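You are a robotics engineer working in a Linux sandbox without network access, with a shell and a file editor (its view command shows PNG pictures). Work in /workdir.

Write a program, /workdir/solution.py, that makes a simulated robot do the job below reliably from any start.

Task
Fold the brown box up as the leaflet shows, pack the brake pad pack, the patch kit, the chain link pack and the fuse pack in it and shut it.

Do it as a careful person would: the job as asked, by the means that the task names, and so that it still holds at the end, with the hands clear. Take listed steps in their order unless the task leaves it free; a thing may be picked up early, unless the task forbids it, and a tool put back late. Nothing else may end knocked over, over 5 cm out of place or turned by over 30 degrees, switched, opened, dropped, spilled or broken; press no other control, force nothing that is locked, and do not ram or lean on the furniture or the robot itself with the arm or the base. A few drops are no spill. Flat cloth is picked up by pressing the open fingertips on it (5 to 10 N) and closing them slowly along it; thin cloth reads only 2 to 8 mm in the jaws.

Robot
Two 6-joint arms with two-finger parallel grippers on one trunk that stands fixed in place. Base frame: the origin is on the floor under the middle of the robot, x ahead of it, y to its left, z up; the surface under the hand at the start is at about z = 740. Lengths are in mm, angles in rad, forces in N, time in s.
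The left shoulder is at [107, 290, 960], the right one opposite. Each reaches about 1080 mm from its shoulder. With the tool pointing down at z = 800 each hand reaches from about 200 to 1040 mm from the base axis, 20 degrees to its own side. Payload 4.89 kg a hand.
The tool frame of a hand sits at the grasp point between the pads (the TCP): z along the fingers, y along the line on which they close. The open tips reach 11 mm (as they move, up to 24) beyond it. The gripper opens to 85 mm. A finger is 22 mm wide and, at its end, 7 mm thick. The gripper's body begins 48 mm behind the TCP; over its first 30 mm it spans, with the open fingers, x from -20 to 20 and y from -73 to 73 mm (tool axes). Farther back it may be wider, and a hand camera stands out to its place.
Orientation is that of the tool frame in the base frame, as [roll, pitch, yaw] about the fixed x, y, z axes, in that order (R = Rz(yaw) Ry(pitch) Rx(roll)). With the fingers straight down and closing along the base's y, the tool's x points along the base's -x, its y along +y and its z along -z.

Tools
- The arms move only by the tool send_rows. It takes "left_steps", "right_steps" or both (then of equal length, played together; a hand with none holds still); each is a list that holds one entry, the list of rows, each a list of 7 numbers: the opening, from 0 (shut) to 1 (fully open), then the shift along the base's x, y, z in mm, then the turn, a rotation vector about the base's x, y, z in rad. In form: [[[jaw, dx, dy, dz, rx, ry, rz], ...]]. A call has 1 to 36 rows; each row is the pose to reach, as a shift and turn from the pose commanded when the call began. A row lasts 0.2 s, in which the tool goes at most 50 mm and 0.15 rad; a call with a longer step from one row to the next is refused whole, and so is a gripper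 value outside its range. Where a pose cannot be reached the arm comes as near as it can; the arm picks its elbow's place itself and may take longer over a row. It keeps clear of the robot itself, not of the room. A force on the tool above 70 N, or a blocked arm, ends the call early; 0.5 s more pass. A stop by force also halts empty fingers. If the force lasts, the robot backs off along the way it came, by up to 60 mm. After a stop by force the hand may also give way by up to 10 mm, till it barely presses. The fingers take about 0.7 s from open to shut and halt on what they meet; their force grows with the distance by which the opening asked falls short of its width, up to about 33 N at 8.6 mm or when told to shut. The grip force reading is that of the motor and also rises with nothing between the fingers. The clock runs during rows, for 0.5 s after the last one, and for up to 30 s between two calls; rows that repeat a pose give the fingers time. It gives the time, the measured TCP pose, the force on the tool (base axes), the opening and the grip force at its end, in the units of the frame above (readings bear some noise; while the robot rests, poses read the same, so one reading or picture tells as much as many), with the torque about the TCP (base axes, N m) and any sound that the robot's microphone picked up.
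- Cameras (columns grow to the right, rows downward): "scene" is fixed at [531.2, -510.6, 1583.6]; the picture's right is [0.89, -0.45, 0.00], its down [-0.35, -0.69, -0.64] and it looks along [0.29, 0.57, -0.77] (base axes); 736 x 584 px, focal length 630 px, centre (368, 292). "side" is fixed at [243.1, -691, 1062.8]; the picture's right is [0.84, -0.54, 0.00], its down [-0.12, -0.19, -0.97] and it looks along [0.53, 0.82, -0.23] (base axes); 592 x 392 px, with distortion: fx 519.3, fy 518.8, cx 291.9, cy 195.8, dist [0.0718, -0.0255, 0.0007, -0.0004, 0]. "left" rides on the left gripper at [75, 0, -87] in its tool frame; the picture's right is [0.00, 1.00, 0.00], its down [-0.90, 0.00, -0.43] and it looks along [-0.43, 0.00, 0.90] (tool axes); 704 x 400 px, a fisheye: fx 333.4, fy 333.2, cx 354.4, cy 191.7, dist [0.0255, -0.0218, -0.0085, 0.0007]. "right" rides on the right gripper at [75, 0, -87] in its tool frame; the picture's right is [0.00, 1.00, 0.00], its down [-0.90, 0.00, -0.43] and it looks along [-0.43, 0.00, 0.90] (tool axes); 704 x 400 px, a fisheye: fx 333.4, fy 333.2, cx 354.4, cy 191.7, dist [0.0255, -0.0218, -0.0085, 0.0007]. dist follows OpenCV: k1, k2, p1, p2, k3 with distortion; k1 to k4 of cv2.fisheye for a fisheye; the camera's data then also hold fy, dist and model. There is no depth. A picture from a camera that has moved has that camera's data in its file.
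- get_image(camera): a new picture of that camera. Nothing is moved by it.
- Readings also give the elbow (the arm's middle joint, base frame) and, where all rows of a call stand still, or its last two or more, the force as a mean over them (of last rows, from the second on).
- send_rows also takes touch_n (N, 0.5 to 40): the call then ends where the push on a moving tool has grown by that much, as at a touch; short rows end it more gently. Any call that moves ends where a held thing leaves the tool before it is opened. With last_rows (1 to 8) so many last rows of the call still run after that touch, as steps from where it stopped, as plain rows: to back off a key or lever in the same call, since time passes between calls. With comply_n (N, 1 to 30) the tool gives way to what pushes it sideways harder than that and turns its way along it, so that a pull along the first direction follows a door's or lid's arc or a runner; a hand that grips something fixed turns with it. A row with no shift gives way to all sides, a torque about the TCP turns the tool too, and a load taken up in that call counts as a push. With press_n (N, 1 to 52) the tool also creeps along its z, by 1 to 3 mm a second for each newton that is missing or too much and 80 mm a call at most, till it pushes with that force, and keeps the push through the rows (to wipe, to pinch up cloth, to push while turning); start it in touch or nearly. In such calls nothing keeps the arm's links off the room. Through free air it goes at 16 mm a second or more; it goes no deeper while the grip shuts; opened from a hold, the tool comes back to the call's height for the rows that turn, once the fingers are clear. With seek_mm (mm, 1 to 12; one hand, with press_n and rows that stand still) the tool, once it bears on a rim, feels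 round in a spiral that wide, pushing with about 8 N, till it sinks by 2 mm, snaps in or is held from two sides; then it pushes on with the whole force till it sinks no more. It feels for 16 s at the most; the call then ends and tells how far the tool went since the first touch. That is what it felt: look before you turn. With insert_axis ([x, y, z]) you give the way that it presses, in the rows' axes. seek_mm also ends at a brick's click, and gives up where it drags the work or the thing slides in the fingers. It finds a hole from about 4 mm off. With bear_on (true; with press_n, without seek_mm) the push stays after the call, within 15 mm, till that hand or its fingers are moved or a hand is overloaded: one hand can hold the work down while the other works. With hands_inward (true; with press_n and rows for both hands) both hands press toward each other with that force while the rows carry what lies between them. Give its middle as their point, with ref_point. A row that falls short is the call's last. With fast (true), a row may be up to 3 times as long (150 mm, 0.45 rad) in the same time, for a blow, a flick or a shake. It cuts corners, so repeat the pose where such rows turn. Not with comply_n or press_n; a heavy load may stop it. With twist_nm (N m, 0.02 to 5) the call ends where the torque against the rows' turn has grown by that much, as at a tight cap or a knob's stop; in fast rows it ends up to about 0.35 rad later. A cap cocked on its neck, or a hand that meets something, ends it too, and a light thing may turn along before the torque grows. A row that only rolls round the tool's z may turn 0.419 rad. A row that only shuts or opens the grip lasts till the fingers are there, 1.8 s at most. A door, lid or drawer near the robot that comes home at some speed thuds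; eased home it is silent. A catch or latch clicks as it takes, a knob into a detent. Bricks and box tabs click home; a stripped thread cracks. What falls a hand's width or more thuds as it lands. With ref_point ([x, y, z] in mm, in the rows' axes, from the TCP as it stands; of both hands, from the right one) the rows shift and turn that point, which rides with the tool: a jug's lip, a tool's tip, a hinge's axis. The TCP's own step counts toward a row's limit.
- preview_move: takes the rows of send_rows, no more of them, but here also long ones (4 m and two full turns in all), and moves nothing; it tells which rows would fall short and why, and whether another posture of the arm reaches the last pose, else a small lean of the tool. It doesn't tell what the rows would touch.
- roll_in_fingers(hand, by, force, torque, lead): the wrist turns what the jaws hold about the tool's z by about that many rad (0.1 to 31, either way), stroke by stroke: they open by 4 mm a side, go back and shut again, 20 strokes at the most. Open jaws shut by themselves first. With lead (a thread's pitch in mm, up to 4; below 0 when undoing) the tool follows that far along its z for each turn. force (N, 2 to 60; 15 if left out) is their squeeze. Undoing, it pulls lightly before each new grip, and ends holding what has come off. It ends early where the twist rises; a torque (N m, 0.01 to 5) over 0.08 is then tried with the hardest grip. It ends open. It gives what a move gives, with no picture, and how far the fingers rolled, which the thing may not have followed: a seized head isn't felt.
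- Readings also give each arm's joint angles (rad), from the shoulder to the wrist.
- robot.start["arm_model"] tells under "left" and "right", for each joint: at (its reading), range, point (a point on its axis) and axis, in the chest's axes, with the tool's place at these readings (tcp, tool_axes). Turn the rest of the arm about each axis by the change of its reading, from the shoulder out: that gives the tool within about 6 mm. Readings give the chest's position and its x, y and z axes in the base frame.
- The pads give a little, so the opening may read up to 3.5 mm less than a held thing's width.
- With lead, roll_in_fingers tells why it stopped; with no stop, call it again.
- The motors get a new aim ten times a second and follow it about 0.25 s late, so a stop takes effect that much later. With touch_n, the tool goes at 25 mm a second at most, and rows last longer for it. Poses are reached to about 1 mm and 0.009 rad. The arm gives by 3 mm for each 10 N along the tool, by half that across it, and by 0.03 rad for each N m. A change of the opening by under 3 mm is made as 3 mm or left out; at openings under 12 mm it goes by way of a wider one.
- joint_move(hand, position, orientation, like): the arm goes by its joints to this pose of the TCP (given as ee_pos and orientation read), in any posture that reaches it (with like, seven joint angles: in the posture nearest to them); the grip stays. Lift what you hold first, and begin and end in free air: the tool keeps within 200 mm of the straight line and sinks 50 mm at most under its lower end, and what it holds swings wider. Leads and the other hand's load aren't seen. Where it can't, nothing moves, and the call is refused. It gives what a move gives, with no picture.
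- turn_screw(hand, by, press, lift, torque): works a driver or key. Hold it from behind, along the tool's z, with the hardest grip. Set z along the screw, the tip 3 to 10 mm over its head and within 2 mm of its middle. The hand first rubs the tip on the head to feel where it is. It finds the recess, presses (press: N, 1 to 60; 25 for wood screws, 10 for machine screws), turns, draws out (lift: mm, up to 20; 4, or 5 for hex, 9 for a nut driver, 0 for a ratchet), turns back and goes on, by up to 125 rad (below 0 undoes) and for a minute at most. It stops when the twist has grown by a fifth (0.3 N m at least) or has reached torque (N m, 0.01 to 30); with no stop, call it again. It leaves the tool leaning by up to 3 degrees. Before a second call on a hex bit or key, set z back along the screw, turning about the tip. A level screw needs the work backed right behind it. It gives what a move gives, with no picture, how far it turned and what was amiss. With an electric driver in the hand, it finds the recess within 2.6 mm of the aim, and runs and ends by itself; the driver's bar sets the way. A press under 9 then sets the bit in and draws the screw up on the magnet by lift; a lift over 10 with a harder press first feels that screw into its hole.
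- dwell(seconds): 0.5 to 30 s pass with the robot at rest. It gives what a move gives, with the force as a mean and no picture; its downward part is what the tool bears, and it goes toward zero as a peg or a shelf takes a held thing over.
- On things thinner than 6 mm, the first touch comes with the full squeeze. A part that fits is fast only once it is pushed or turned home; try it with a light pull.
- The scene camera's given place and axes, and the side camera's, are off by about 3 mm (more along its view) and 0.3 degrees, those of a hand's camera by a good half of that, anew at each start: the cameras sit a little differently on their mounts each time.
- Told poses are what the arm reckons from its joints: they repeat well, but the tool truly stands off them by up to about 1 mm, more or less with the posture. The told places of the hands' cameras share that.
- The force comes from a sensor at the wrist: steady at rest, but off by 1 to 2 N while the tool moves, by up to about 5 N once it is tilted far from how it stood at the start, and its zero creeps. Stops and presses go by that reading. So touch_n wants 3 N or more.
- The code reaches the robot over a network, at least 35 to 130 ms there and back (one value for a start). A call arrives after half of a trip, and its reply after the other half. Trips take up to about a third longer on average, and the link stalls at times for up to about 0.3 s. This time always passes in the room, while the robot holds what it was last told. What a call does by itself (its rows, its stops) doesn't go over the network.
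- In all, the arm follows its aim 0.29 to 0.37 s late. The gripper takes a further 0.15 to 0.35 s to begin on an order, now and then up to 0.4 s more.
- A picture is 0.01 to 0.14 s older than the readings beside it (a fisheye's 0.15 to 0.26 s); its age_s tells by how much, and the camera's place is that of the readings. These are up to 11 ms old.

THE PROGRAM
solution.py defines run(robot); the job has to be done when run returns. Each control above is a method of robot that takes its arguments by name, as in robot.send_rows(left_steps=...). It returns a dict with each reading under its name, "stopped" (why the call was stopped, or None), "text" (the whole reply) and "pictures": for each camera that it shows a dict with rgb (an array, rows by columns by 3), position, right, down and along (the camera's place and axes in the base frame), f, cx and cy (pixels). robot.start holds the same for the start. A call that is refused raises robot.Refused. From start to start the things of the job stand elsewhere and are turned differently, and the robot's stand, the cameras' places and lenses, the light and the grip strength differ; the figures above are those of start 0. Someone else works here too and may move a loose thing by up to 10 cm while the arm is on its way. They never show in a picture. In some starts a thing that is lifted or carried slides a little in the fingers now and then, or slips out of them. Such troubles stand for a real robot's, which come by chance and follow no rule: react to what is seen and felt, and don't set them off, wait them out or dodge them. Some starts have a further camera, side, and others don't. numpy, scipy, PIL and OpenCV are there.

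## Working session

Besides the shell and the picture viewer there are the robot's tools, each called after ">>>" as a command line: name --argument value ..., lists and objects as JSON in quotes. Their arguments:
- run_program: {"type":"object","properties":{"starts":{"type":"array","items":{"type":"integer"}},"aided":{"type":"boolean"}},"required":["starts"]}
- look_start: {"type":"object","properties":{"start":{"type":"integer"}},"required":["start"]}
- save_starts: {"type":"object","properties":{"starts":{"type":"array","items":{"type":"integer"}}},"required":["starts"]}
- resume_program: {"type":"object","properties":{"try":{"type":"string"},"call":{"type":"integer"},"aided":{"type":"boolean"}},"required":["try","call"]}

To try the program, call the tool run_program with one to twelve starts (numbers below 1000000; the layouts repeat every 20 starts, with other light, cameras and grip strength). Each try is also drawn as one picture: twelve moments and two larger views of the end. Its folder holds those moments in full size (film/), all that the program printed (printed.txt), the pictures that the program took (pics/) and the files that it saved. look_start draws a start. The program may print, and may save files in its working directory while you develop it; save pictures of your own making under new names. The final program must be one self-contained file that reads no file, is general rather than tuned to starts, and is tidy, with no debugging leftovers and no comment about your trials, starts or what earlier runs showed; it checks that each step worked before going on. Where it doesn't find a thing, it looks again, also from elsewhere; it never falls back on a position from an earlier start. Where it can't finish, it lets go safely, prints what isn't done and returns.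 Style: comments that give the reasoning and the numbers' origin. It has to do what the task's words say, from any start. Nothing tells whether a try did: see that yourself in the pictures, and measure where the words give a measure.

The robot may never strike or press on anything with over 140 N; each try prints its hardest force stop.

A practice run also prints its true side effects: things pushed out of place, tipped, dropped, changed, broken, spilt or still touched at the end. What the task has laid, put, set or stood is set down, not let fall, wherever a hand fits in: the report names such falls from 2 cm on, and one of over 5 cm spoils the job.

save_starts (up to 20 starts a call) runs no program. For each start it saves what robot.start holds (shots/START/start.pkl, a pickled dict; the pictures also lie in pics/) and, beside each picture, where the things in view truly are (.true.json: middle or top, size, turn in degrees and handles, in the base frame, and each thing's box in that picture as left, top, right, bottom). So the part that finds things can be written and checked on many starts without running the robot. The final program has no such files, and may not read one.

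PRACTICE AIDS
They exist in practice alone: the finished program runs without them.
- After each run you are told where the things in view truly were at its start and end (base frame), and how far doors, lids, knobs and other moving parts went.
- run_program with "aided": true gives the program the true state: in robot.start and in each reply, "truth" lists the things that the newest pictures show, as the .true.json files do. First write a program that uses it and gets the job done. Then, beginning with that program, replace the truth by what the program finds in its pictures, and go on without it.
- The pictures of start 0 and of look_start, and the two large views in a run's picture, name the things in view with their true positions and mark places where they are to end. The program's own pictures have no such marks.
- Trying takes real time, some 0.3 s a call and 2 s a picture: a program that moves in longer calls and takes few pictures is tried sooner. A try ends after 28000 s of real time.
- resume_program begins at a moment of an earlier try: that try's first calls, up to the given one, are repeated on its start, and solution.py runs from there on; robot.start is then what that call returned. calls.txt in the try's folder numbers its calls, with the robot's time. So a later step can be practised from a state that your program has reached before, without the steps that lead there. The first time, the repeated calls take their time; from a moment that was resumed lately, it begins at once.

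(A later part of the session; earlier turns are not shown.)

```bash
cd /workdir && sed -n 700,1100p solution.py
```

```text
    """Room between the fingers (13.5 mm thick) round this pack and the nearest obstacle."""
    footprint = [(x, side * (opening / 2 + y), 0) for x in (-12, 0, 12) for y in (0, 13.5) for side in (-1, 1)]
    points = pack.world(np.array(footprint) @ turned(UP * camera).T)
    return min([other.gap_to(points) for other in obstacles], default=math.inf)


def choose_grip(pack, obstacles, shoulder, wall, cameras=(0, 90, 180, 270)):
    """The best grip for the left hand. It is direct if the pack can go into the box as it is held.

    Near the wall or far out the hand leans, always about the line on which it closes so that the pads
    stay flat on the pack, and away from its camera so that this stays clear of the table.
    """
    home = math.degrees(math.atan2(*(shoulder - pack.origin[:2])[::-1]))
    grips = []
    for camera in cameras:
        across_length = camera % 180 != 0
        width = pack.size[0 if across_length else 1]
        bearing = abs(wrapped(pack.yaw + camera - home))
        crowding = max(0, 2 - finger_gap(pack, camera, width + 2 * GRIP_PLAY, obstacles))
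        for lean in range(0, 41, 5):
            axes = tool_axes(camera, -lean * heading(camera))
            wrist = pack.world(-axes[:, 2] * (WRIST + tip_length(width)))[:2]
            misfit = max(0, np.linalg.norm(wrist - shoulder) - REACH - 15, forearm_side(wrist, shoulder) + 20 - wall)
            direct = not across_length and lean == 0
            if bearing < 168:
                cost = 20 * (misfit + crowding) + EXTRA_TRIP * (not direct) + lean + bearing / 10 + width / 10
                grips.append(Grip(axes, width, direct, cost))
    return min(grips, key=lambda grip: grip.cost)


def choose_rescue(fallen, obstacles, table):
    """Where upright fingers get most of a fallen pack between them.

    Returns a stand-in for the pack with its origin at the fingertips and its y axis along their closing line,
    the opening that clears the pack, and the turn about that line which would lay the pack flat.
    """
    grid = np.stack(np.meshgrid(*[np.linspace(-0.4, 0.4, 9)] * 3), axis=-1).reshape(-1, 3)
    options = []
    for side, closing in enumerate(fallen.axes.T):
        frame = Frame(fallen.centre, math.degrees(math.atan2(-closing[0], closing[1])))
        axes = frame.axes.T @ fallen.axes
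        inside = (grid * fallen.size) @ axes.T
        opening = min(OPEN, np.abs(axes[1]) @ fallen.size + 2 * GRIP_PLAY - 3)
        slant = math.degrees(math.asin(min(1, abs(closing[2]))))
        roll = -wrapped(math.degrees(math.atan2(axes[0, 2], axes[2, 2])), 180) * (side != 2)
        for shift in range(-24, 25, 4):
            stand_in = Pack(frame.world((shift, 0, 0)), frame.yaw, (fallen.size[0], *[fallen.size[side]] * 2))
            # The fingertips stop over whatever is under them.
            tops = [other.origin[2] + other.size[2] + 3 for other in obstacles
                    if finger_gap(stand_in, 0, opening, [other]) < 1]
            stand_in.origin[2] = max(table + GRIP_HEIGHT, fallen.centre[2] - 12, *tops)
            held = np.mean((np.abs(inside[:, 0] - shift) < FINGER_HALF_WIDTH)
                           & (inside[:, 2] + fallen.centre[2] > stand_in.origin[2]))
            # Held by its broad faces it cannot be laid flat at once.
            cost = slant + 25 * (side == 2) + abs(shift) / 2 - 300 * min(held, 0.2)
            options.append((cost, stand_in, opening, roll))
    return min(options, key=lambda option: option[0])[1:]


# Two rows 67 mm apart leave room for a finger between the packs and at each wall.
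SLOTS = dict(zip(PACKS, ((-38, -30), (38, 37), (-38, 37), (38, -30))))
USABLE = np.array([(-85, -76), (85, 68)])   # of the floor, clear of the lid's wings and flap


def box_walls(box):
    """The four walls, as obstacles for the fingers."""
    return [Pack(box.world((u, v, 0)), box.yaw, (*size, WALL_HEIGHT)) for u, v, size in (
        (-HALF_U, 0, (3, 176)), (HALF_U, 0, (3, 176)), (0, 83.5, (196, 9)), (0, -84.5, (196, 7)))]


def choose_spot(name, box, others, inside):
    """A free spot for a pack: as near as may be to its slot, or else on the table before the front wall."""
    size = PACKS[name][0]
    if inside:
        wish, floor, turns = SLOTS[name], CARD, (0, 90)
        us, vs = np.arange(-62, 63, 4), np.arange(-54, 50, 4)
    else:
        wish, floor, turns = (0, 165), 0, (90, 0)
        us, vs = np.arange(-70, 71, 10), np.arange(155, 226, 10)
    spots = sorted([(*wish, turns[0])] + [(u, v, turn) for u in us for v in vs for turn in turns],
                   key=lambda spot: math.dist(spot[:2], wish) + 20 * (spot[2] != turns[0]))
    for u, v, turn in spots:
        spot = Pack(box.world((u, v, floor)), box.yaw + turn, size)
        rim = along_outline(spot.corners()[:4], 10)[0]
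        if (all(other.gap_to(rim) > (5 if inside else 25) for other in others)
                and finger_gap(spot, 0, size[1] + 5, others + box_walls(box)) > 2
                and (not inside or lies_within(spot, box, 4))):
            return spot
    raise Trouble(f'there is no free spot for the {name}')


def lies_within(pack, box, margin=0):
    corners = box.local(pack.corners())[:, :2]
    return bool((corners > USABLE[0] + margin).all() and (corners < USABLE[1] - margin).all())


# ------------------------------------------------------------------------------------------------
# The job
# ------------------------------------------------------------------------------------------------

TRIES = 6
CLEAR = 110         # the fingertips' height on the way
OVER_LID = 270      # the same for the right hand while the lid stands up
SLIDE_FORCE = 12    # of each hand; the table's friction is 0.4 of that
CREEP = 6           # s; a crease that is held this long stays at 0.6 of the angle it was bent to

# A pinning hand: where it presses, how its camera is headed, how it leans, and how hard it presses.
# It leans away from the working hand, and the working hand's push passes between its fingertips.
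Pin = namedtuple('Pin', 'hand u v camera lean force height opening', defaults=(42, CARD, OPEN))


class Job:
    def __init__(self, robot):
        self.robot, self.arms = robot, Arms(robot)
        self.cameras, self.packs, self.snags = {}, {}, {}
        self.box = self.place = self.wall = self.pinned = self.folds_before = None
        self.set_down, self.retries = set(), 0

    def at(self, u, v, z, axes, opening=0.0, offset=(0, 0)):
        return tip_pose(self.box, (u, v, z), axes, opening, offset)

    def travel(self, hand, goal):
        lid_is_up = hand == RIGHT and self.box is not None and self.box.folds['back wall'] > 5
        self.arms.travel(hand, goal, TABLE.origin[2] + (OVER_LID if lid_is_up else CLEAR))

    def go_home(self, hand, u=-40, out=0):
        """Stand out of the other hand's way, with the camera on the box."""
        if hand == LEFT:
            v, z = 190 + out, 170
        elif self.box.folds['back wall'] > 5:
            v, z = -290 - out, OVER_LID
        else:
            v, z = (-400 if self.pinned and self.pinned.v < -HALF_V else -230) - out, 170
        self.travel(hand, self.at(u, v, z, tool_axes(180), OPEN))

    # ---- looking -------------------------------------------------------------------------------

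    def picture(self, hand):
        picture = self.robot.get_image(camera=hand)['pictures'][hand]
        if hand not in self.cameras:
            self.cameras[hand] = Camera(picture)
        return View(picture, self.cameras[hand])

    def survey(self):
        """Find the blank, the packs, the table's front edge and the wall, and choose where to work."""
        views = []
        # From high over the table's front, then from farther out. The left hand stays well right of
        # where it starts, because the wall is not known yet.
        for stations in (((400, 280, 180), (420, -120, 180)), ((600, 250, 150), (620, -150, 210)),
                         ((720, 220, 200), (750, -150, 160))):
            for hand, (x, y, camera) in zip((RIGHT, LEFT), stations[::-1]):
                self.arms.travel(hand, tip_pose(TABLE, (x, y, 300), tool_axes(camera), OPEN), TABLE.origin[2] + 300)
                views.append(self.picture(hand))
            fit = fit_box(views, spot_box(views, Box(TABLE.world((650, 50, 0)), 0), 400, 180), {}, level=True)
            self.box = fit.box
            for name in PACKS:
                self.see_pack(name, views)
            if fit.share > 0.4 and len(self.packs) == len(PACKS):
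                break
        require(fit.share > 0.4, 'the flat blank is nowhere to be seen')
        level = self.box.origin[2]
        front_edge, contrast = find_table_edge(views, 0, np.arange(self.box.origin[0] - 60, 200, -2.5),
                                               np.arange(-400, 560, 10.0), level)
        if contrast < 0.025:    # not seen: all that is known is that the box's floor lies on the table
            front_edge = self.box.origin[0] - HALF_U - 25
        leftmost = max([self.box.origin[1] + 200] + [pack.corners()[:, 1].max() for pack in self.packs.values()])
        left_edge, contrast = find_table_edge(views, 1, np.arange(leftmost, 900, 2.5),
                                              np.arange(front_edge, front_edge + 500, 10.0), level)
        if contrast > 0.025:
            self.wall = left_edge + 20      # the width of the gap between them
        else:   # all that is known is that the things lie clear of it and that the arm started clear of it
            wrist = np.array(self.robot.start['left_ee_pos'][:2])
            self.wall = max(leftmost + 60, forearm_side(wrist, self.arms.shoulder[LEFT]))
        self.place = choose_place(self.box, self.packs.values(), self.arms.shoulder, front_edge, self.wall)

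    def calibrate(self):
        """Find how the hand cameras sit: views of the flat blank from turned hands must agree."""
        views = []
        for hand, sign in ((LEFT, 1), (RIGHT, -1)):
            for u, v, camera in ((-30, 130 * sign - 60, 180 - 90 * sign), (20, 60 * sign - 75, 180 + 50 * sign)):
                self.travel(hand, self.at(u, v, 190, tool_axes(camera), OPEN))
                views.append(self.picture(hand))
            self.go_home(hand)
            views.append(self.picture(hand))
        for camera in self.cameras.values():
            camera.mount = np.zeros(6)
        fit = fit_box(views, spot_box(views, self.box, 130, 45), {}, cameras=list(self.cameras.values()))
        require(fit.share > 0.6, 'the views of the blank do not agree')
        self.box = fit.box
        for camera, mount in fit.mounts.items():
            camera.mount = mount

    def see_box(self, views, exact=1.3, shapes=({},)):
        """Take the box's place from these pictures, if they show it, and to within `exact`.

        shapes: guesses for the folds that are not known; these folds are taken from the pictures too.
        """
        last = self.box
        guesses = [last.folded(shapes[0])] + [spot_box(views, last.folded(shape), 160, 45) for shape in shapes]
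        fit = max((fit_box(views, guess, {name: 4 for name, angle in guess.folds.items() if angle})
                   for guess in guesses), key=lambda fit: fit.matched)
        if fit.share < 0.4 or fit.spread > 5:
            return False
        # A view of only a part of the outline is less exact than what is known, unless the box has moved.
        if fit.spread < exact or math.dist(fit.box.origin, last.origin) > 3 * fit.spread + 2:
            self.box = Box(fit.box.origin, fit.box.yaw, last.folds)
            for name, pack in self.packs.items():
                if lies_within(pack, last, -10):    # it has gone along with the box
                    self.packs[name] = Pack(self.box.world(last.local(pack.origin)),
                                            pack.yaw + self.box.yaw - last.yaw, pack.size)
        self.box = self.box.folded({name: fit.box.folds[name] for name in shapes[0]})
        return True

    def look(self, hand):
        require(self.see_box([self.picture(hand)]), 'the box is not where it was')

    def regain_box(self):
        """Find the box, and how its lid stands, from higher and higher up with both hands."""
        shapes = [{}]
        if self.box.folds['back wall']:     # once it is up, the lid may have come to rest anywhere
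            shapes = [{'back wall': wall, 'lid': lid} for wall in range(88, 0, -15) for lid in range(92, 0, -15)]
        for height in (OVER_LID, OVER_LID + 100):
            for hand, v in ((RIGHT, -250), (LEFT, 150)):
                self.travel(hand, self.at(-40, v, height, tool_axes(180), OPEN))
            if self.see_box([self.picture(hand) for hand in OTHER], shapes=shapes):
                return
        raise Trouble('the box is nowhere to be seen')

    def see_pack(self, name, views, tolerance=1.5):
        """Take a pack's place from the picture that shows it best, if one shows it well enough."""
        def in_reach(place):
            return np.linalg.norm(place[:2] - self.arms.shoulder[LEFT]) < REACH + 170

        table = self.box.origin[2]
        pack, error, view = min(((*find_pack(view, name, table, in_reach), view) for view in views),
                                key=lambda found: found[1])
        if pack is not None and (np.abs(self.box.local(pack.origin)[:2]) < (HALF_U, HALF_V)).all():
            pack, error = find_pack(view, name, table + CARD, in_reach)
        if error < tolerance:
            self.packs[name] = pack
        return error < tolerance

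    def is_folded(self, hand, folds, least):
        """Look how far the creases have come since the step began; the first must have reached `least`.

        folds: the angles at which the step leaves them when it goes well.
        """
        name, before = next(iter(folds)), self.folds_before
        shares = np.linspace(0, 1.15, 47)
        states = [{crease: before[crease] + share * (angle - before[crease]) for crease, angle in folds.items()}
                  for share in shares]
        self.box = self.box.folded(folds)
        # Shadows and other edges can pass for the panel's in one view, but not in two, and the
        # expected angle gets the benefit of the doubt. The first view keeps the fingers off the panel.
        scores, u = 0.1 * (np.abs(shares - 1) < 0.06), 0.4 * PANELS[name].hinge[0] - 20
        for stand in ((u, 0), (u + 50, 50)):
            self.go_home(hand, *stand)
            view = self.picture(hand)
            self.see_box([view], exact=0.7)     # the unknown angle makes a slight fit worse than it seems
            scores = scores + score_folds(view, [self.box.folded(state) for state in states], name)
            if states[scores.argmax()][name] >= least:
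                return True
        self.box = self.box.folded(states[scores.argmax()])
        return False

    def check_folds(self, hand, folds, least):
        name = next(iter(folds))
        require(self.is_folded(hand, folds, least), f'the {name} stands at {self.box.folds[name]:.0f} degrees')

    # ---- holding and placing the box -------------------------------------------------------------

    def land(self, pin):
        """Bring the fingertips down on the card; returns the height at which they met it."""
        axes = tool_axes(pin.camera, pin.lean)
        low_edge = (-FINGER_HALF_WIDTH * np.sign(round(axes[2, 0], 3)), 0)
        self.travel(pin.hand, self.at(pin.u, pin.v, WALL_HEIGHT + 14, axes, pin.opening, low_edge))
        touched = self.arms.move(pin.hand, [self.at(pin.u, pin.v, pin.height - 9, axes, pin.opening, low_edge)],
                                 step=5, touch_n=4)
        height = self.box.local(self.arms.tip(pin.hand, low_edge))[2]
        require(touched and abs(height - pin.height) < 9, f'the {pin.hand} hand did not land on the box')
        return height

    def pin(self, pin, measure=True):
        """Press the box on the table, and then measure where it lies: now it cannot move any more."""
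        if self.pinned == pin:
            return
        self.unpin()
        self.pinned = pin
        self.go_home(OTHER[pin.hand])
        self.land(pin)
        self.arms.stay(pin.hand, 6, press_n=pin.force, bear_on=True, insert_axis=[0, 0, -1])
        if measure:
            expected = self.box
            self.look(OTHER[pin.hand])
            require(math.dist(self.box.local(expected.world((pin.u, pin.v, 0)))[:2], (pin.u, pin.v)) < 9
                    and abs(wrapped(self.box.yaw - expected.yaw)) < 5, 'the box has been moved')

    def unpin(self):
        if self.pinned:
            hand, self.pinned = self.pinned.hand, None
            self.arms.rise(hand, self.box.origin[2] + WALL_HEIGHT + 14)
            self.go_home(hand)

    def slide_to_place(self):
        """Draw the box over the table under the fingertips, which grip card a little better than the table does.

        It takes both hands, as the two fingertips of one are too close together to turn it. They slip
        by about a fifth of the way, so they go that much farther, and what is left is made up next time.
        """
        for _ in range(TRIES):
            self.pin(Pin(LEFT, 0, 0, 180, (0, 0), force=SLIDE_FORCE))
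            # The fingertips' height tells the table's better than the pictures do.
            level = self.arms.tip(LEFT)[2] - CARD + 0.3
            start = self.box = Box((*self.box.origin[:2], level), self.box.yaw, self.box.folds)
            self.land(Pin(RIGHT, 0, -235, 180, (0, 0)))
            shift, turn = (self.place.origin - start.origin) * (1, 1, 0), self.place.yaw - start.yaw
            rows = min(30, 3 + int((np.linalg.norm(shift) + 4 * abs(turn)) / 8))
            # The first rows stand still for the press to build up.
            way = [Frame(start.origin + shift * share, start.yaw + turn * share)
                   for share in (0, 0, 0, 0, *np.linspace(0, 1.2, rows), 1.2)]
            stopped = self.arms.send({hand: [carried(aim, start, frame) for frame in way]
                                      for hand, aim in self.arms.aim.items()}, press_n=SLIDE_FORCE)
            require(not stopped, f'the hands were stopped: {stopped}')
            self.box = Box(start.origin + shift, self.place.yaw, start.folds)
            self.arms.rise(RIGHT, self.box.origin[2] + WALL_HEIGHT + 14)
            self.unpin()
            self.go_home(RIGHT)
            self.look(LEFT)
            if self.is_in_place(10, 3):
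                return
        require(self.is_in_place(), 'the box does not follow the fingers')

    def is_in_place(self, distance=30, turn=8):
        return (math.dist(self.box.origin[:2], self.place.origin[:2]) < distance
                and abs(wrapped(self.box.yaw - self.place.yaw)) < turn)

    # ---- folding -------------------------------------------------------------------------------

    def lift_panel(self, hand, name, camera, at_crease):
        """Raise a flat panel by its edge, as no finger gets under it.

        The shut fingers are pressed on the cut edge and friction takes it along their arc. Returns the
        poses for the fingers' inner face, by its distance out from the crease and its height.
        """
        panel, axes = PANELS[name], tool_axes(camera)
        crease, length = np.array(at_crease, float), panel.length

        def finger(out, z):
            return self.at(*(crease + panel.out * (out + FINGER_HALF_WIDTH)), z, axes)

        def tip():
            return self.box.local(self.arms.tip(hand))

        # The edge is 3 mm high, so the height is felt nearby, on the card. The fingertips then keep just clear
        # of the bare table, which is far harder than the card and on which they would jam.
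        self.travel(hand, finger(-28, 14))
        require(self.arms.move(hand, [finger(-28, -3)], step=2, touch_n=3), f'the card at the {name} was not felt')
        low, beside = tip()[2] - CARD + 0.4, length + 8
        self.arms.move(hand, [finger(-28, length + 10), finger(beside, length + 10), finger(beside, 28)], step=20)
        self.arms.settle(hand)
        touched = self.arms.move(hand, [finger(beside, low)], step=4, touch_n=6)
        if touched and tip()[2] > 9:
            # A pack lies there; it is nudged out of the way.
            self.arms.move(hand, [finger(beside, 40), finger(length - 30, 40), finger(length - 30, 9),
                                  finger(beside + 8, 9), finger(beside, 9)], step=6)
            touched = self.arms.move(hand, [finger(beside, low)], step=4, touch_n=6)
        require(tip()[2] < low + 2, f'something lies beside the {name}')
        if touched:
            low = tip()[2] + 0.5
        for _ in range(3):
            # A stop takes effect 0.3 s late, which at this pace is only 1.5 mm.
            if not self.arms.move(hand, [finger(beside, low), finger(length - 12, low)], step=1, touch_n=12):
                return finger   # it stands up already
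            # The pictures give the card's edge to about 1 mm; a touch well short of it is the table.
            early = (tip()[:2] - crease) @ panel.out - FINGER_HALF_WIDTH - length
            if early < 1.8:
                break
            low, beside = low + 0.5, length + early + 1
        crease += panel.out * min(early, 1)
        # An arc 7 mm too tight presses with about 20 N through the arm's give. That is built up slowly,
        # as a jolt would drag at the pinning fingers.
        arc = [finger((length - 7) * heading(angle)[0] - 1.5 * heading(angle / 2)[1],
                      low + (length - 7 + angle / 25) * heading(angle)[1]) for angle in range(0, 71, 5)]
        self.arms.move(hand, [finger(length - depth, low) for depth in range(1, 8)] + arc, step=8)
        self.arms.wait(2)
        # Let go, the panel stays at about 40 degrees, and the fingers go down behind it.
        self.arms.move(hand, [finger(0.3 * length, length + 12), finger(length + 5, length + 8),
                              finger(length + 5, 8)], step=15)
        return finger

    def fold_panel(self, name, hand, camera, at_crease, pin, deepest, rest):
        """Bend a panel to `deepest` so that it springs back to about `rest`."""
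        self.pin(pin)
        finger, length = self.lift_panel(hand, name, camera, at_crease), PANELS[name].length

        def on_panel(angle):
            """The fingers' lower corner on the panel's outer face, near its edge."""
            along = heading(angle)
            return finger(0.82 * length * along[0] + 1.5 * along[1], 1.5 + 0.82 * length * along[1] - 1.5 * along[0])

        self.arms.move(hand, [finger(0.83 * length, 8), finger(0.66 * length, 0.3 * length),
```

```bash
cd /workdir && sed -n 1100,1521p solution.py
```

```text
        self.arms.move(hand, [finger(0.83 * length, 8), finger(0.66 * length, 0.3 * length),
                              finger(0.42 * length, 0.55 * length),
                              *map(on_panel, (*range(90, deepest, 10), deepest))], step=6)
        self.arms.wait(CREEP)
        self.arms.move(hand, [*map(on_panel, range(deepest - 20, rest - 25, -15)),
                              finger(0.75 * length, 0.8 * length)], step=12)
        # A side wall's ears come down on the neighbouring panels and are bent outward by that.
        ears = {ear: -22 for ear, panel in PANELS.items() if panel.parent == name}
        self.check_folds(hand, {name: rest, **ears}, rest - 14)

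    def fold_ear(self, name, hand, pin):
        """Sweep an ear inward with one finger, and pinch it on toward its side wall."""
        self.pin(pin)
        su, sv = np.sign(PANELS[name].hinge)
        axes = tool_axes(90 * sv)

        def finger(inward, beyond, opening):
            """The inner pad `inward` of the side wall, the fingers' middle `beyond` the ear's crease."""
            return self.at(su * (HALF_U - inward + opening / 2), sv * (83.3 + beyond), 18, axes, opening)

        # Folding the side has bent its ears up to 20 degrees outward, so the fingers start beyond that.
        self.travel(hand, finger(-38, 42, 0))
        # The pinch bends the ear to about 150 degrees, while the outer finger backs the side wall.
        self.arms.move(hand, [finger(-14, 42, 0), finger(10, 42, 50), finger(25, 32, 50), finger(34, 12, 50),
                              finger(34, -15, 50), finger(32, -33, 44), *[finger(25, -33, 26.5)] * 3], step=6)
        self.arms.wait(CREEP)
        easing = [finger(gap, -33, gap + 1.5) for gap in (*range(25, 66, 5), 65, 65)]
        self.arms.move(hand, [*easing, finger(66, -33, 72)], step=20)
        self.check_folds(hand, {name: 90}, 75)

    def fold_inner_wall(self, pin):
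        """Double the inner wall back. That leaves a ridge by which the front wall can be hauled up."""
        self.pin(pin)
        finger = self.lift_panel(LEFT, 'inner wall', 90, (0, 142))
        self.arms.move(LEFT, [finger(40, 8), finger(32, 15), finger(20, 24), finger(0, 26), finger(-26, 26)], step=6)
        self.arms.wait(4)
        self.arms.move(LEFT, [finger(10, 26)], step=12)
        self.check_folds(LEFT, {'inner wall': 78}, 55)

    def haul(self, hand, holding, folds, least, deepest, release):
        """Pinch an upright panel and swing it along; `holding` gives the hand's pose by the first crease's angle."""
        name = next(iter(folds))
        if self.retries and self.is_folded(hand, folds, least):
            return
        start = self.box.folds[name]
        # The pinched panel leans away from the box, so the open fingers come down a little farther out.
        wide = holding(start)._replace(opening=55)
        wide = wide._replace(position=wide.position + self.box.axes[:, 1] * 5 * PANELS[name].out[1])
        self.travel(hand, raised(wide, 40))
        require(not self.arms.move(hand, [wide], step=5, touch_n=6), 'a finger landed on the card')
        self.arms.move(hand, [holding(start)] * 6)
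        require(self.arms.measured(hand).opening > 0.8, 'the fingers missed the card')
        self.box = self.box.folded(folds)
        self.arms.move(hand, [*map(holding, np.arange(start + 4, deepest, 4)), holding(deepest)], step=15)
        self.arms.wait(CREEP)
        # It is eased back before it is let go, so that it does not snap back and shift the box.
        last = holding(release)._replace(opening=60)
        self.arms.move(hand, [*map(holding, np.arange(deepest - 4, release, -4)), *[last] * 4,
                              last._replace(position=last.position - 70 * last.axes[:, 2])], step=15)
        self.check_folds(hand, folds, least)

    def raise_front(self, pin):
        def holding(angle):
            """The fingers on the inner wall, 23.5 mm over its crease, which swings 55.6 mm from the floor's."""
            lean = angle / 9
            return self.at(0, HALF_V + 55.6 * heading(angle)[0] - 23.5 * heading(lean)[1],
                           25 + 55.6 * heading(angle)[1], tool_axes(180, (0, -lean)))

        self.pin(pin)
        self.haul(LEFT, holding, {'front wall': 51, 'inner wall': 36}, least=38, deepest=94, release=65)

    def latch_front(self, pin):
        """Roll the inner wall down over the ears with the left hand; the right presses its tabs home."""
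        self.pin(pin)

        def outer_pad(v, z, tilt, opening):
            # The hand leans to the near side to leave the wall's far part free for the other hand.
            return self.at(-48, v, z, turned((-tilt, 0, 0)) @ tool_axes(180, (-12, 0)), opening, (0, opening / 2))

        # The outer finger pushes the front wall upright while the tilted inner one turns the inner wall down.
        self.travel(LEFT, outer_pad(174, 46, 35, 39))
        # It stops short of pressing the wall on the ears, as friction would then keep the hand from sinking.
        self.arms.move(LEFT, [outer_pad(v, z, 35, 39)
                              for v, z in ((150, 42), (130, 41), (115, 40), (100, 39), (88.5, 38))], step=6)
        for v, z, tilt, opening in ((89, 32, 27, 39), (89, 27, 18, 37), (89, 24, 10, 32), (88.5, 22, 4, 22),
                                    (87.5, 20, 0, 14), (86.5, 20, 0, 8)):
            self.arms.move(LEFT, [outer_pad(v, z, tilt, opening)] * 3, step=6, turn=0.05)
        require(self.arms.measured(LEFT).opening < 24, 'the inner wall has jammed between the fingers')
        # The left hand's pinch holds the box now.
        self.pinned = None
        self.arms.rise(RIGHT, self.box.origin[2] + WALL_HEIGHT + 14)
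        axes = tool_axes(270, (0, -12))
        self.travel(RIGHT, self.at(66, 81, 66, axes))
        # The tabs take 28 N; with the arm's give, aiming 19 mm too deep presses with 35.
        clicks = self.arms.clicks
        self.arms.move(RIGHT, [self.at(66, 81, 33, axes)] * 4, step=2, touch_n=40)
        # Freed of the pinch, the inner wall goes all the way down.
        self.arms.stay(LEFT, 5, opening=60)
        self.arms.wait(2)
        self.arms.rise(RIGHT, self.box.origin[2] + WALL_HEIGHT + 25)
        self.go_home(RIGHT)
        self.arms.rise(LEFT, self.box.origin[2] + CLEAR)
        # Unlatched, the wall springs back to under 60 degrees.
        folds = {'front wall': 90, 'wall top': 80, 'inner wall': 100}
        require(self.is_folded(LEFT, folds, 84) or self.arms.clicks >= clicks + 2, 'the tabs did not click home')
        self.box = self.box.folded(folds)

    def raise_lid(self, pin):
        """Haul the lid up by its flap, which creases the back wall."""
        def holding(angle):
            """The fingers on the flap, 15.5 mm from its crease, which swings 212.7 mm from the floor's."""
            lean = 0.4 * angle
            return self.at(-45, -HALF_V - 212.7 * heading(angle)[0] + 15.5 * heading(lean)[1],
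                           1.5 + 212.7 * heading(angle)[1] + 15.5 * heading(lean)[0], tool_axes(180, (0, lean)))

        self.pin(pin)
        # The hand that shuts the lid has to get under it.
        self.haul(RIGHT, holding, {'back wall': 40, 'flap': 52}, least=34, deepest=96, release=60)
        self.unpin()

    # ---- packing -------------------------------------------------------------------------------

    def obstacles(self, *names):
        return [pack for other, pack in self.packs.items() if other not in names]

    def best_grip(self, name, without=None):
        obstacles = self.obstacles(name, without) + box_walls(self.box) + self.snags.get(name, [])
        return choose_grip(self.packs[name], obstacles, self.arms.shoulder[LEFT], self.wall)

    def in_the_way(self, name):
        """The neighbour, if any, that is better set aside first because it leaves the fingers no room."""
        costs = {other: EXTRA_TRIP + self.best_grip(other).cost + self.best_grip(name, without=other).cost
                 for other, pack in self.packs.items() if other != name and not lies_within(pack, self.box)}
        costs[None] = self.best_grip(name).cost
        return min(costs, key=costs.get)

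    def look_down_on(self, point, height):
        """A picture from over a point, or from as near to that as the wall and the arm's reach allow."""
        shoulder, place = self.arms.shoulder[LEFT], np.array(point[:2], float)
        place[0] = max(place[0], 380)
        place = shoulder + (place - shoulder) * min(1, (REACH - 20) / np.linalg.norm(place - shoulder))
        while forearm_side(place, shoulder) + 25 > self.wall:
            place[1] -= 5
        self.travel(LEFT, tip_pose(Frame((*place, self.box.origin[2]), 0), UP * height, tool_axes(180), OPEN))
        return self.picture(LEFT)

    def locate_pack(self, name):
        """Look where the pack was; failing that in the box, and then over the table from high up."""
        stations = [(self.packs[name].origin, 140)] if name in self.packs else []
        stations += [(self.box.origin, 180)] + [((x, 330), 290) for x in (420, 600, 780)]
        for point, height in stations:
            views = [self.look_down_on(point, height)]
            if not self.see_pack(name, views, 8):
                continue
            near = self.packs[name].origin
            if height > 140 or math.dist(near[:2], point[:2]) > 30:
                views = [self.look_down_on(near, 140)]
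            # The other packs matter as obstacles.
            flat = {each: self.see_pack(each, views) for each in PACKS}
            if flat[name] and not self.retries:
                return self.packs[name]
            # It may have fallen. From farther out the fingers do not hide it. Print on a side face can
            # feign a tilt of nearly 20 degrees, and up to 25 the usual grip will do.
            views += [self.look_down_on(near + (40, aside, 0), 140) for aside in (-45, 45)]
            fallen, error = find_fallen_pack(views, name, near)
            if error < 2.5 and (abs(fallen.axes[2, 2]) < heading(25)[0]
                                or fallen.centre[2] > self.box.origin[2] + CARD + fallen.size[2]):
                return fallen
            if self.see_pack(name, views, 2.5):
                return self.packs[name]
        raise Trouble(f'the {name} is nowhere to be seen')

    def grasp(self, name, grip, down):
        """Bring the fingers down round a pack and shut them."""
        self.arms.stay(LEFT, 4, opening=down.opening)
        # Close to the box the fingers' linkage meets the wall's top a few mm early, which does no harm.
        if self.arms.move(LEFT, [down], step=5, touch_n=5) and (self.arms.aim[LEFT].position - down.position)[2] > 5:
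            # It is not known which finger it was, so the next grip keeps away from the places of both.
            reach = down.axes[:, 1] * (down.opening / 2 + 7)
            self.snags[name] = [Pack(down.position + side * reach, 0, (30, 30, 0)) for side in (-1, 1)]
            raise Trouble(f'a finger landed on something at the {name}')
        self.set_down.discard(name)
        self.arms.stay(LEFT, 6, opening=0)
        self.check_grip(name, grip)

    def pick(self, name):
        """Take a pack that lies flat; returns the grip and the TCP's height over the pack's underside."""
        pack, grip = self.packs[name], self.best_grip(name)
        self.travel(LEFT, tip_pose(pack, UP * (WALL_HEIGHT + 14), grip.axes, OPEN))
        # A last look from close by, for accuracy and because the pack may have been moved meanwhile.
        view = self.picture(LEFT)
        require(self.see_pack(name, [view], 8), f'the {name} is not where it was')
        origin, turn = self.packs[name].origin, wrapped(self.packs[name].yaw - pack.yaw, 180)
        require(math.dist(origin, pack.origin) < 12 and abs(turn) < 12, f'the {name} has been moved')
        # The hand's shadow can swallow a side face; then the place seen from higher up is the better one.
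        if self.see_pack(name, [view]):
            pack = Pack(origin, pack.yaw + turn, pack.size)
        # The height is reckoned for the gripping fingers, which reach farther than the open ones;
        # leaning, their lower corner comes nearer to the table.
        height = GRIP_HEIGHT + FINGER_HALF_WIDTH * abs(grip.axes[2, 0]) / 2
        down = tip_pose(pack, UP * height, grip.axes, grip.width)
        down = down._replace(opening=min(OPEN, grip.width + 2 * GRIP_PLAY))
        self.arms.move(LEFT, [raised(down, WALL_HEIGHT + 14 - height)])
        self.grasp(name, grip, down)
        return grip, pack.local(self.arms.measured(LEFT).position)[2]

    def pick_fallen(self, name, fallen):
        """Take a pack that does not lie flat; returns the same as `pick`, for a hand that tips it toward flat."""
        stand_in, opening, roll = choose_rescue(fallen, self.obstacles(name) + box_walls(self.box), self.box.origin[2])
        grip = choose_grip(stand_in, [], self.arms.shoulder[LEFT], self.wall, cameras=(0, 180))
        down = tip_pose(stand_in, (0, 0, 0), grip.axes, grip.width)._replace(opening=opening)
        corners = fallen.centre + (BLOCK * fallen.size) @ fallen.axes.T
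        top = max(corners[:, 2].max(), self.box.origin[2] + WALL_HEIGHT)
        self.travel(LEFT, raised(down, top + 10 - stand_in.origin[2]))
        self.grasp(name, grip, down)
        # The hand leans by 35 degrees at most, or its camera would meet the table; the pack tips on by itself.
        lean = -math.degrees(math.asin(grip.axes[0, 2]))
        tip = turned((0, np.clip(lean + roll, -35, 35) - lean, 0))
        corners = (corners - down.position) @ stand_in.axes @ tip.T
        self.arms.rise(LEFT, self.box.origin[2] + CLEAR + 20)
        return grip._replace(axes=tip @ grip.axes, direct=False), -corners[:, 2].min()

    def check_grip(self, name, grip):
        require(abs(self.arms.measured(LEFT).opening - grip.width + 1.5) < 4.5, f'the {name} is not in the fingers')

    def put(self, name, grip, height):
        """Set the held pack down in the box, or before it if the grip is not direct."""
        def over(spot, gap):
            """Of the two ways round, the one with the camera toward the robot, or leaning over the box."""
            poses = [Pose(spot.origin + UP * gap + turned(UP * yaw) @ offset, turned(UP * yaw) @ grip.axes, 0)
                     for yaw in (spot.yaw, spot.yaw + 180)]
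            return max(poses, key=lambda pose: pose.axes[:, 0] @ self.box.axes @ (-1, 1, 0))

        def carry():
            """The pack goes just over the walls, so that it would not fall far."""
            spot = choose_spot(name, self.box, self.obstacles(name), inside=grip.direct)
            self.arms.travel(LEFT, over(spot, WALL_HEIGHT + 12), self.box.origin[2] + WALL_HEIGHT + 22)
            self.check_grip(name, grip)
            return spot

        offset = -grip.axes[:, 2] * tip_length(grip.width) * (1, 1, 0) + UP * height
        spot = carry()
        if grip.direct:
            if not self.see_box([self.picture(LEFT)]):
                self.travel(LEFT, self.at(-40, 150, 200, tool_axes(180)))
                self.look(LEFT)
            spot = carry()
        self.packs[name] = spot
        self.arms.move(LEFT, [over(spot, -6)], step=5, touch_n=4)
        self.check_grip(name, grip)
        # The pack may have slid a little way out of the fingers.
        require(self.arms.measured(LEFT).position[2] - spot.origin[2] - height < 14, f'the {name} met something')
        self.arms.stay(LEFT, 5, opening=grip.width + 5)
        self.set_down.add(name)
        self.arms.rise(LEFT, self.box.origin[2] + CLEAR)

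    def stow(self, name):
        """Bring a pack into the box. From an awkward place it is first set down before the box."""
        for _ in range(TRIES):
            pack = self.locate_pack(name)
            if isinstance(pack, Fallen):
                self.put(name, *self.pick_fallen(name, pack))
            # One that has dropped into the box is put in its proper place, unless the fingers do not get at it.
            elif lies_within(pack, self.box) and (name in self.set_down or self.retries > 2):
                return
            elif neighbour := self.in_the_way(name):
                grip, height = self.pick(neighbour)
                self.put(neighbour, grip._replace(direct=False), height)
            else:
                self.put(name, *self.pick(name))
        raise Trouble(f'the {name} does not lie in the box')

    def check_contents(self):
        view = self.look_down_on(self.box.origin, 180)
        for name in [name for name in PACKS
                     if not (self.see_pack(name, [view]) and lies_within(self.packs[name], self.box))]:
            self.stow(name)

    # ---- shutting ------------------------------------------------------------------------------

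    def shut(self):
        if self.lid_gap() > 15:
            self.swing_lid_over()
        else:   # the flap is in, but not all the way
            self.travel(RIGHT, self.at(0, 30, 100, tool_axes(270)))
            self.arms.move(RIGHT, [self.at(0, 30, WALL_HEIGHT, tool_axes(270))], step=3, touch_n=15)
            self.arms.wait(CREEP)
        self.regain_box()
        # With the flap outside, the lid springs 70 degrees open; the last 5 are hidden by the walls.
        require(self.lid_gap() < 7, f'the lid stands open by {self.lid_gap():.0f} degrees')

    def lid_gap(self):
        return 180 - self.box.folds['back wall'] - self.box.folds['lid']

    def swing_lid_over(self):
        """Push the lid over with the right hand, while the left steadies the box and then guides the flap in."""
        self.go_home(LEFT)
        self.look(LEFT)
        # The lid hides the box from the right camera. Meeting the wall's narrow top shows that it is still there.
        self.pin(Pin(LEFT, 0, 84, 90, (0, 50), force=20, height=WALL_HEIGHT, opening=0), measure=False)

        def front_finger(v, z, lean, opening=OPEN, corner=0):
            return self.at(0, v, z, tool_axes(180, (0, -lean)), opening, (0, opening / 2 + corner))

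        def on_lid(back_wall, distance, opening=OPEN):
            """The front finger's outer corner on the straight lid, `distance` from the floor's crease."""
            cos, sin = heading(back_wall)
            return front_finger(-HALF_V - distance * cos - sin, 1.5 + distance * sin - cos, 60, opening, 7)

        def behind_wall(lean):
            """The rear fingertip 2 mm behind the upright back wall, just under the lid's crease."""
            return self.at(0, -90, 43.5, tool_axes(180, (0, -lean)), OPEN, (0, -OPEN / 2))

        # The hand leans more than the lid does, so that only a fingertip touches it. Half shut, it gets
        # low enough to pass under a lid that has sagged to 27 degrees.
        self.travel(RIGHT, front_finger(-330, 85, 60, 30, 7))
        under = [on_lid(25, 184, 30), on_lid(35, 184, 30), on_lid(45, 179, 55), on_lid(52, 164)]
        require(not self.arms.move(RIGHT, under, step=5, touch_n=6), 'the lid does not rise')
        # The back wall must be upright before the lid comes down, or the wings would land on the back ears.
        # So the rear finger holds it, and the hand turns about that fingertip.
        self.arms.move(RIGHT, [on_lid(65, 149), on_lid(78, 137), on_lid(90, 129),
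                               *map(behind_wall, (64, 55, 46, 37, 28))], step=9, turn=0.08)

        def left_edge(v, z, lean, edge):
            return self.at(0, v, z, tool_axes(90, (0, lean)), 0, (edge * FINGER_HALF_WIDTH, 0))

        # The flap is about to come down where the left hand is; the rear finger now keeps the box from sliding.
        self.pinned = None
        self.arms.move(LEFT, [raised(self.arms.aim[LEFT], 14)], step=10)
        self.arms.settle(LEFT)
        self.arms.move(LEFT, [left_edge(130, 64, 50, 1)], step=10)
        self.arms.move(RIGHT, [front_finger(-13.5, 78, 28)], step=5)
        # The left fingers press the flap back behind the front wall, and it slides down along them.
        self.arms.move(LEFT, [left_edge(120, 58, 10, -1)])
        self.arms.settle(LEFT)
        self.arms.move(LEFT, [left_edge(73.5, 58, 10, -1)], step=5)
        self.arms.move(RIGHT, [front_finger(-13, 72, 28), front_finger(-13, 61, 28)], step=3)
        self.arms.move(LEFT, [left_edge(100, 62, 10, -1), left_edge(120, 100, 10, -1)], step=8)
        self.arms.move(RIGHT, [front_finger(-13, 50, 28)], step=3)
        self.arms.wait(CREEP)
        clear = raised(self.arms.aim[RIGHT], 20)
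        self.arms.move(RIGHT, [clear, clear._replace(position=clear.position - 80 * clear.axes[:, 2])], step=8)

    # ---- the whole -----------------------------------------------------------------------------

    def let_go(self):
        """Set down what is held, and take both hands up and away from the box."""
        self.pinned = None
        for hand in OTHER:
            pose = self.arms.measured(hand)
            if self.arms.aim[hand].opening == 0 and pose.opening > 15:
                self.arms.move(hand, [raised(self.arms.aim[hand], -100)], step=5, touch_n=4)
                self.arms.stay(hand, 5, opening=min(OPEN, pose.opening + 8))
            elif 0.8 < pose.opening < 45:   # wide, or card that springs apart would cling to the fingers
                self.arms.stay(hand, 5, opening=60)
            self.arms.rise(hand, TABLE.origin[2] + CLEAR)

    def do(self, what, step, *arguments):
        """Do a step; if it goes wrong, let go, see how things lie now and do it again."""
        self.folds_before = self.box and self.box.folds
        for attempt in range(TRIES):
            self.retries = attempt
            try:
                if self.retries:
                    self.let_go()
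                if self.retries and self.place:
                    self.regain_box()
                # Once the lid is up, the work is in reach anywhere and there is no lid to press on.
                if (self.place and step != self.slide_to_place
                        and not (self.is_in_place() or self.box.folds['back wall'])):
                    self.slide_to_place()
                return step(*arguments)
            except (Trouble, self.robot.Refused, ValueError) as trouble:    # the last from a fit that breaks down
                print(f'{what}: {trouble}')
        raise Trouble(what)

    def steps(self):
        """The job in the leaflet's order. A side or wing is bent to the crease's end stop to stay upright."""
        left_pin, right_pin = Pin(LEFT, 0, 45, 90, (0, 20)), Pin(RIGHT, 0, -45, 270, (0, -20))
        return [
            ('find the blank', self.survey),
            ('slide the blank into reach', self.slide_to_place),
            ('calibrate the cameras', self.calibrate),
            ('fold the near side', self.fold_panel, 'near side', RIGHT, 180, (-HALF_U, -10),
             Pin(LEFT, 45, 0, 90, (0, 31)), 158, 88),
            ('fold the far side', self.fold_panel, 'far side', LEFT, 180, (HALF_U, 10),
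             Pin(RIGHT, -55, -30, 180, (-23, 0)), 158, 88),
            ('fold the near back ear', self.fold_ear, 'near back ear', RIGHT, left_pin),
            ('fold the far back ear', self.fold_ear, 'far back ear', RIGHT, left_pin),
            ('fold the near front ear', self.fold_ear, 'near front ear', LEFT, right_pin),
            ('fold the far front ear', self.fold_ear, 'far front ear', LEFT, right_pin),
            ('fold the inner wall', self.fold_inner_wall, right_pin),
            ('raise the front wall', self.raise_front, right_pin),
            ('latch the inner wall', self.latch_front, right_pin),
            ('fold the near wing', self.fold_panel, 'near wing', RIGHT, 180, (-92, -230),
             Pin(LEFT, 40, -220, 270, (0, 25)), 160, 90),
            ('fold the far wing', self.fold_panel, 'far wing', RIGHT, 180, (92, -228),
             Pin(LEFT, -22, -175, 90, (0, 27)), 160, 90),
            # The flap keeps its spring: that presses it on the front wall and holds the lid shut.
            ('fold the flap', self.fold_panel, 'flap', RIGHT, 270, (0, -298.7),
             Pin(LEFT, 0, -162, 270, (0, 28)), 110, 60),
            ('raise the lid', self.raise_lid, Pin(LEFT, 0, 25, 90, (0, 25), force=25)),
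            *[(f'pack the {name}', self.stow, name) for name in PACKS],
            ('check the contents', self.check_contents),
            ('shut the lid', self.shut),
        ]


def run(robot):
    job = Job(robot)
    steps = job.steps()
    for number, step in enumerate(steps):
        try:
            job.do(*step)
        except Trouble:
            print('Not done:', ', '.join(later[0] for later in steps[number:]))
            try:
                job.let_go()
            except (Trouble, robot.Refused) as trouble:
                print(f'Could not take the hands away: {trouble}')
            return
    print('The box is folded, packed and shut.')
```

>>> run_program --starts '[7039,7022,7038,7025,7020,7023,7028,7033,7031,7034,7037,7029]' --aided false

```text
start 7039: the program ran to its end; ended at 884 s after 337 calls; force stops 0; side effects: none; picture: runs/056_start7039/film.png
truly, at the start (base frame, mm): brown box middle [484.0, 29.0, 741.0], turned -144.0 degrees; brake pad pack middle [406.0, 308.0, 750.0], turned -26.0 degrees; brown box inside top [485.0, 27.0, 743.0], turned -144.0 degrees; patch kit middle [569.0, 318.0, 750.0], turned 33.0 degrees; chain link pack middle [576.0, 397.0, 749.0], turned -172.0 degrees; fuse pack middle [716.0, 310.0, 749.0], turned -85.0 degrees; brown box back wall middle [549.0, -61.0, 741.0], turned to -0.0 degrees (shut 90.0, open 0.0); brown box left back ear middle [647.0, 10.0, 741.0], turned to 0.0 degrees (shut 90.0, open 0.0); brown box left side middle [582.0, 100.0, 741.0], turned to 0.0 degrees (shut 90.0, open 0.0); brown box lid middle [612.0, -147.0, 741.0], turned to 0.0 degrees (shut 90.0, open 0.0); brown box left lid wing middle [703.0, -85.0, 741.0], turned to 0.0 degrees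 (shut 90.0, open 0.0); brown box right back ear middle [451.0, -132.0, 741.0], turned to 0.0 degrees (shut 90.0, open 0.0); brown box right side middle [386.0, -42.0, 741.0], turned to 0.0 degrees (shut 90.0, open 0.0); brown box front wall middle [419.0, 119.0, 741.0], turned to -0.0 degrees (shut 90.0, open 0.0); brown box left front ear middle [516.0, 191.0, 741.0], turned to -0.0 degrees (shut 90.0, open 0.0); brown box wall top middle [402.0, 141.0, 741.0], turned to -0.0 degrees (shut 90.0, open 0.0)
truly, at the end (base frame, mm): brown box middle [482.0, -30.0, 741.0], turned -169.0 degrees; brake pad pack middle [450.0, -67.0, 753.0], turned 11.0 degrees; brown box inside top [482.0, -31.0, 743.0], turned -169.0 degrees; patch kit middle [512.0, 14.0, 753.0], turned 10.0 degrees; chain link pack middle [436.0, -1.0, 752.0], turned -169.0 degrees; fuse pack middle [525.0, -52.0, 752.0], turned 11.0 degrees; brown box wall top middle [467.0, 52.0, 790.0], turned to 92.6 degrees (shut 90.0, open 0.0); brown box right front ear middle [401.0, 40.0, 766.0], turned to 89.6 degrees (shut 90.0, open 0.0); brown box front wall middle [466.0, 56.0, 766.0], turned to 89.4 degrees (shut 90.0, open 0.0); brown box lid flap middle [468.0, 44.0, 769.0], turned to 86.6 degrees (shut 90.0, open 0.0); brown box inner wall middle [467.0, 49.0, 766.0], turned to 86.6 degrees (shut 90.0, open 0.0); brown box lid middle [483.0, -37.0, 790.0], turned to 93.1 degrees (shut 90.0, open 0.0); brown box left front ear middle [533.0, 65.0, 766.0], turned to 89.6 degrees (shut 90.0, open 0.0); brown box right lid wing middle [393.0, -50.0, 771.0], turned to 91.5 degrees (shut 90.0, open 0.0); brown box right side middle [387.0, -47.0, 766.0], turned to 90.3 degrees (shut 90.0, open 0.0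); brown box back wall middle [498.0, -116.0, 766.0], turned to 87.5 degrees (shut 90.0, open 0.0)
truly, parts that move: brown box back wall turns from 90 (shut) to 0 (open) degrees: -0 at the start, -0.4 to 90.5 on the way, 87.5 at the end; brown box left back ear turns from 90 (shut) to 0 (open) degrees: 0 at the start, -46.5 to 153.3 on the way, 89.4 at the end; brown box left side turns from 90 (shut) to 0 (open) degrees: 0 at the start, 0 to 151.3 on the way, 90.2 at the end; brown box lid turns from 90 (shut) to 0 (open) degrees: 0 at the start, -0.3 to 93.1 on the way, 93.1 at the end; brown box left lid wing turns from 90 (shut) to 0 (open) degrees: 0 at the start, 0 to 159.2 on the way, 93.5 at the end; brown box right back ear turns from 90 (shut) to 0 (open) degrees: 0 at the start, -50.4 to 153.6 on the way, 89.4 at the end; brown box right side turns from 90 (shut) to 0 (open) degrees: 0 at the start, 0 to 152.3 on the way, 90.3 at the end; brown box front wall turns from 90 (shut) to 0 (open) degrees: -0 at the start, -0.2 to 90.6 on the way, 89.4 at the end
The box is folded, packed and shut.

start 7022: the program ran to its end; ended at 864 s after 336 calls; force stops 0; side effects: none; picture: runs/056_start7022/film.png
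truly, at the start (base frame, mm): brown box middle [582.0, 84.0, 741.0], turned 168.0 degrees; brake pad pack middle [767.0, 265.0, 750.0], turned 125.0 degrees; brown box inside top [581.0, 82.0, 743.0], turned 168.0 degrees; patch kit middle [575.0, 341.0, 750.0], turned -77.0 degrees; chain link pack middle [735.0, 397.0, 749.0], turned 168.0 degrees; fuse pack middle [831.0, 356.0, 749.0], turned -44.0 degrees; brown box back wall middle [558.0, -25.0, 741.0], turned to -0.0 degrees (shut 90.0, open 0.0); brown box lid middle [536.0, -129.0, 741.0], turned to 0.0 degrees (shut 90.0, open 0.0); brown box left back ear middle [677.0, -50.0, 741.0], turned to 0.0 degrees (shut 90.0, open 0.0); brown box left lid wing middle [644.0, -155.0, 741.0], turned to 0.0 degrees (shut 90.0, open 0.0); brown box right front ear middle [487.0, 219.0, 741.0], turned to -0.0 degrees (shut 90.0, open 0.0); brown box right lid wing middle [427.0, -108.0, 741.0], turned to 0.0 degrees (shut 90.0, open 0.0); brown box right back ear middle [440.0, 1.0, 741.0], turned to 0.0 degrees (shut 90.0, open 0.0); brown box lid flap middle [514.0, -228.0, 741.0], turned to 0.0 degrees (shut 90.0, open 0.0); brown box left side middle [700.0, 58.0, 741.0], turned to 0.0 degrees (shut 90.0, open 0.0); brown box inner wall middle [617.0, 246.0, 741.0], turned to -0.0 degrees (shut 90.0, open 0.0)
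truly, at the end (base frame, mm): brown box middle [547.0, 108.0, 741.0], turned 180.0 degrees; brake pad pack middle [510.0, 78.0, 753.0], turned -180.0 degrees; brown box inside top [547.0, 107.0, 743.0], turned 180.0 degrees; patch kit middle [586.0, 146.0, 753.0], turned 0.0 degrees; chain link pack middle [509.0, 146.0, 752.0], turned 180.0 degrees; fuse pack middle [586.0, 78.0, 752.0], turned 0.0 degrees; brown box wall top middle [548.0, 192.0, 790.0], turned to 92.3 degrees (shut 90.0, open 0.0); brown box right front ear middle [481.0, 192.0, 766.0], turned to 89.6 degrees (shut 90.0, open 0.0); brown box lid flap middle [548.0, 184.0, 770.0], turned to 86.9 degrees (shut 90.0, open 0.0); brown box front wall middle [548.0, 195.0, 766.0], turned to 89.4 degrees (shut 90.0, open 0.0); brown box inner wall middle [548.0, 188.0, 766.0], turned to 86.9 degrees (shut 90.0, open 0.0); brown box lid middle [547.0, 101.0, 790.0], turned to 92.7 degrees (shut 90.0, open 0.0); brown box left front ear middle [615.0, 191.0, 766.0], turned to 89.6 degrees (shut 90.0, open 0.0); brown box right lid wing middle [455.0, 105.0, 771.0], turned to 90.1 degrees (shut 90.0, open 0.0); brown box right side middle [451.0, 109.0, 766.0], turned to 89.5 degrees (shut 90.0, open 0.0); brown box back wall middle [547.0, 21.0, 766.0], turned to 87.4 degrees (shut 90.0, open 0.0)
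truly, parts that move: brown box back wall turns from 90 (shut) to 0 (open) degrees: -0 at the start, -1.8 to 90.5 on the way, 87.4 at the end; brown box lid turns from 90 (shut) to 0 (open) degrees: 0 at the start, -0.4 to 92.7 on the way, 92.7 at the end; brown box left back ear turns from 90 (shut) to 0 (open) degrees: 0 at the start, -45.4 to 150.7 on the way, 89.4 at the end; brown box left lid wing turns from 90 (shut) to 0 (open) degrees: 0 at the start, 0 to 157.1 on the way, 91.5 at the end; brown box right front ear turns from 90 (shut) to 0 (open) degrees: -0 at the start, -45.2 to 152.3 on the way, 89.6 at the end; brown box right lid wing turns from 90 (shut) to 0 (open) degrees: 0 at the start, 0 to 154.6 on the way, 90.1 at the end; brown box right back ear turns from 90 (shut) to 0 (open) degrees: 0 at the start, -45.2 to 150.5 on the way, 89.4 at the end; brown box lid flap turns from 90 (shut) to 0 (open) degrees: 0 at the start, 0 to 106.6 on the way, 86.9 at the end
The box is folded, packed and shut.

start 7038: the program ran to its end; ended at 859 s after 336 calls; force stops 0; side effects: none; picture: runs/056_start7038/film.png
truly, at the start (base frame, mm): brown box middle [593.0, 42.0, 741.0], turned -173.0 degrees; brake pad pack middle [515.0, 318.0, 750.0], turned -161.0 degrees; brown box inside top [593.0, 41.0, 743.0], turned -173.0 degrees; patch kit middle [741.0, 426.0, 750.0], turned 168.0 degrees; chain link pack middle [602.0, 293.0, 749.0], turned 171.0 degrees; fuse pack middle [562.0, 399.0, 749.0], turned -14.0 degrees; brown box back wall middle [607.0, -68.0, 741.0], turned to -0.0 degrees (shut 90.0, open 0.0); brown box right side middle [473.0, 27.0, 741.0], turned to 0.0 degrees (shut 90.0, open 0.0); brown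 box right back ear middle [487.0, -83.0, 741.0], turned to 0.0 degrees (shut 90.0, open 0.0); brown box front wall middle [579.0, 153.0, 741.0], turned to -0.0 degrees (shut 90.0, open 0.0); brown box left side middle [713.0, 58.0, 741.0], turned to 0.0 degrees (shut 90.0, open 0.0); brown box right front ear middle [459.0, 139.0, 741.0], turned to -0.0 degrees (shut 90.0, open 0.0); brown box left back ear middle [727.0, -52.0, 741.0], turned to 0.0 degrees (shut 90.0, open 0.0); brown box wall top middle [575.0, 180.0, 741.0], turned to -0.0 degrees (shut 90.0, open 0.0); brown box lid middle [620.0, -173.0, 741.0], turned to 0.0 degrees (shut 90.0, open 0.0); brown box right lid wing middle [511.0, -190.0, 741.0], turned to 0.0 degrees (shut 90.0, open 0.0)
truly, at the end (base frame, mm): brown box middle [578.0, 46.0, 741.0], turned -175.0 degrees; brake pad pack middle [542.0, 13.0, 753.0], turned -175.0 degrees; brown box inside top [578.0, 44.0, 743.0], turned -175.0 degrees; patch kit middle [614.0, 87.0, 753.0], turned 5.0 degrees; chain link pack middle [538.0, 80.0, 752.0], turned -175.0 degrees; fuse pack middle [620.0, 20.0, 752.0], turned 5.0 degrees; brown box wall top middle [571.0, 129.0, 790.0], turned to 92.0 degrees (shut 90.0, open 0.0); brown box right front ear middle [504.0, 124.0, 766.0], turned to 89.6 degrees (shut 90.0, open 0.0); brown box lid flap middle [572.0, 121.0, 770.0], turned to 86.8 degrees (shut 90.0, open 0.0); brown box front wall middle [571.0, 133.0, 766.0], turned to 89.4 degrees (shut 90.0, open 0.0); brown box inner wall middle [572.0, 125.0, 766.0], turned to 87.2 degrees (shut 90.0, open 0.0); brown box lid middle [578.0, 39.0, 790.0], turned to 92.8 degrees (shut 90.0, open 0.0); brown box left front ear middle [638.0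, 135.0, 766.0], turned to 89.6 degrees (shut 90.0, open 0.0); brown box right lid wing middle [487.0, 35.0, 771.0], turned to 91.2 degrees (shut 90.0, open 0.0); brown box right side middle [482.0, 38.0, 766.0], turned to 90.0 degrees (shut 90.0, open 0.0); brown box back wall middle [585.0, -41.0, 766.0], turned to 87.4 degrees (shut 90.0, open 0.0)
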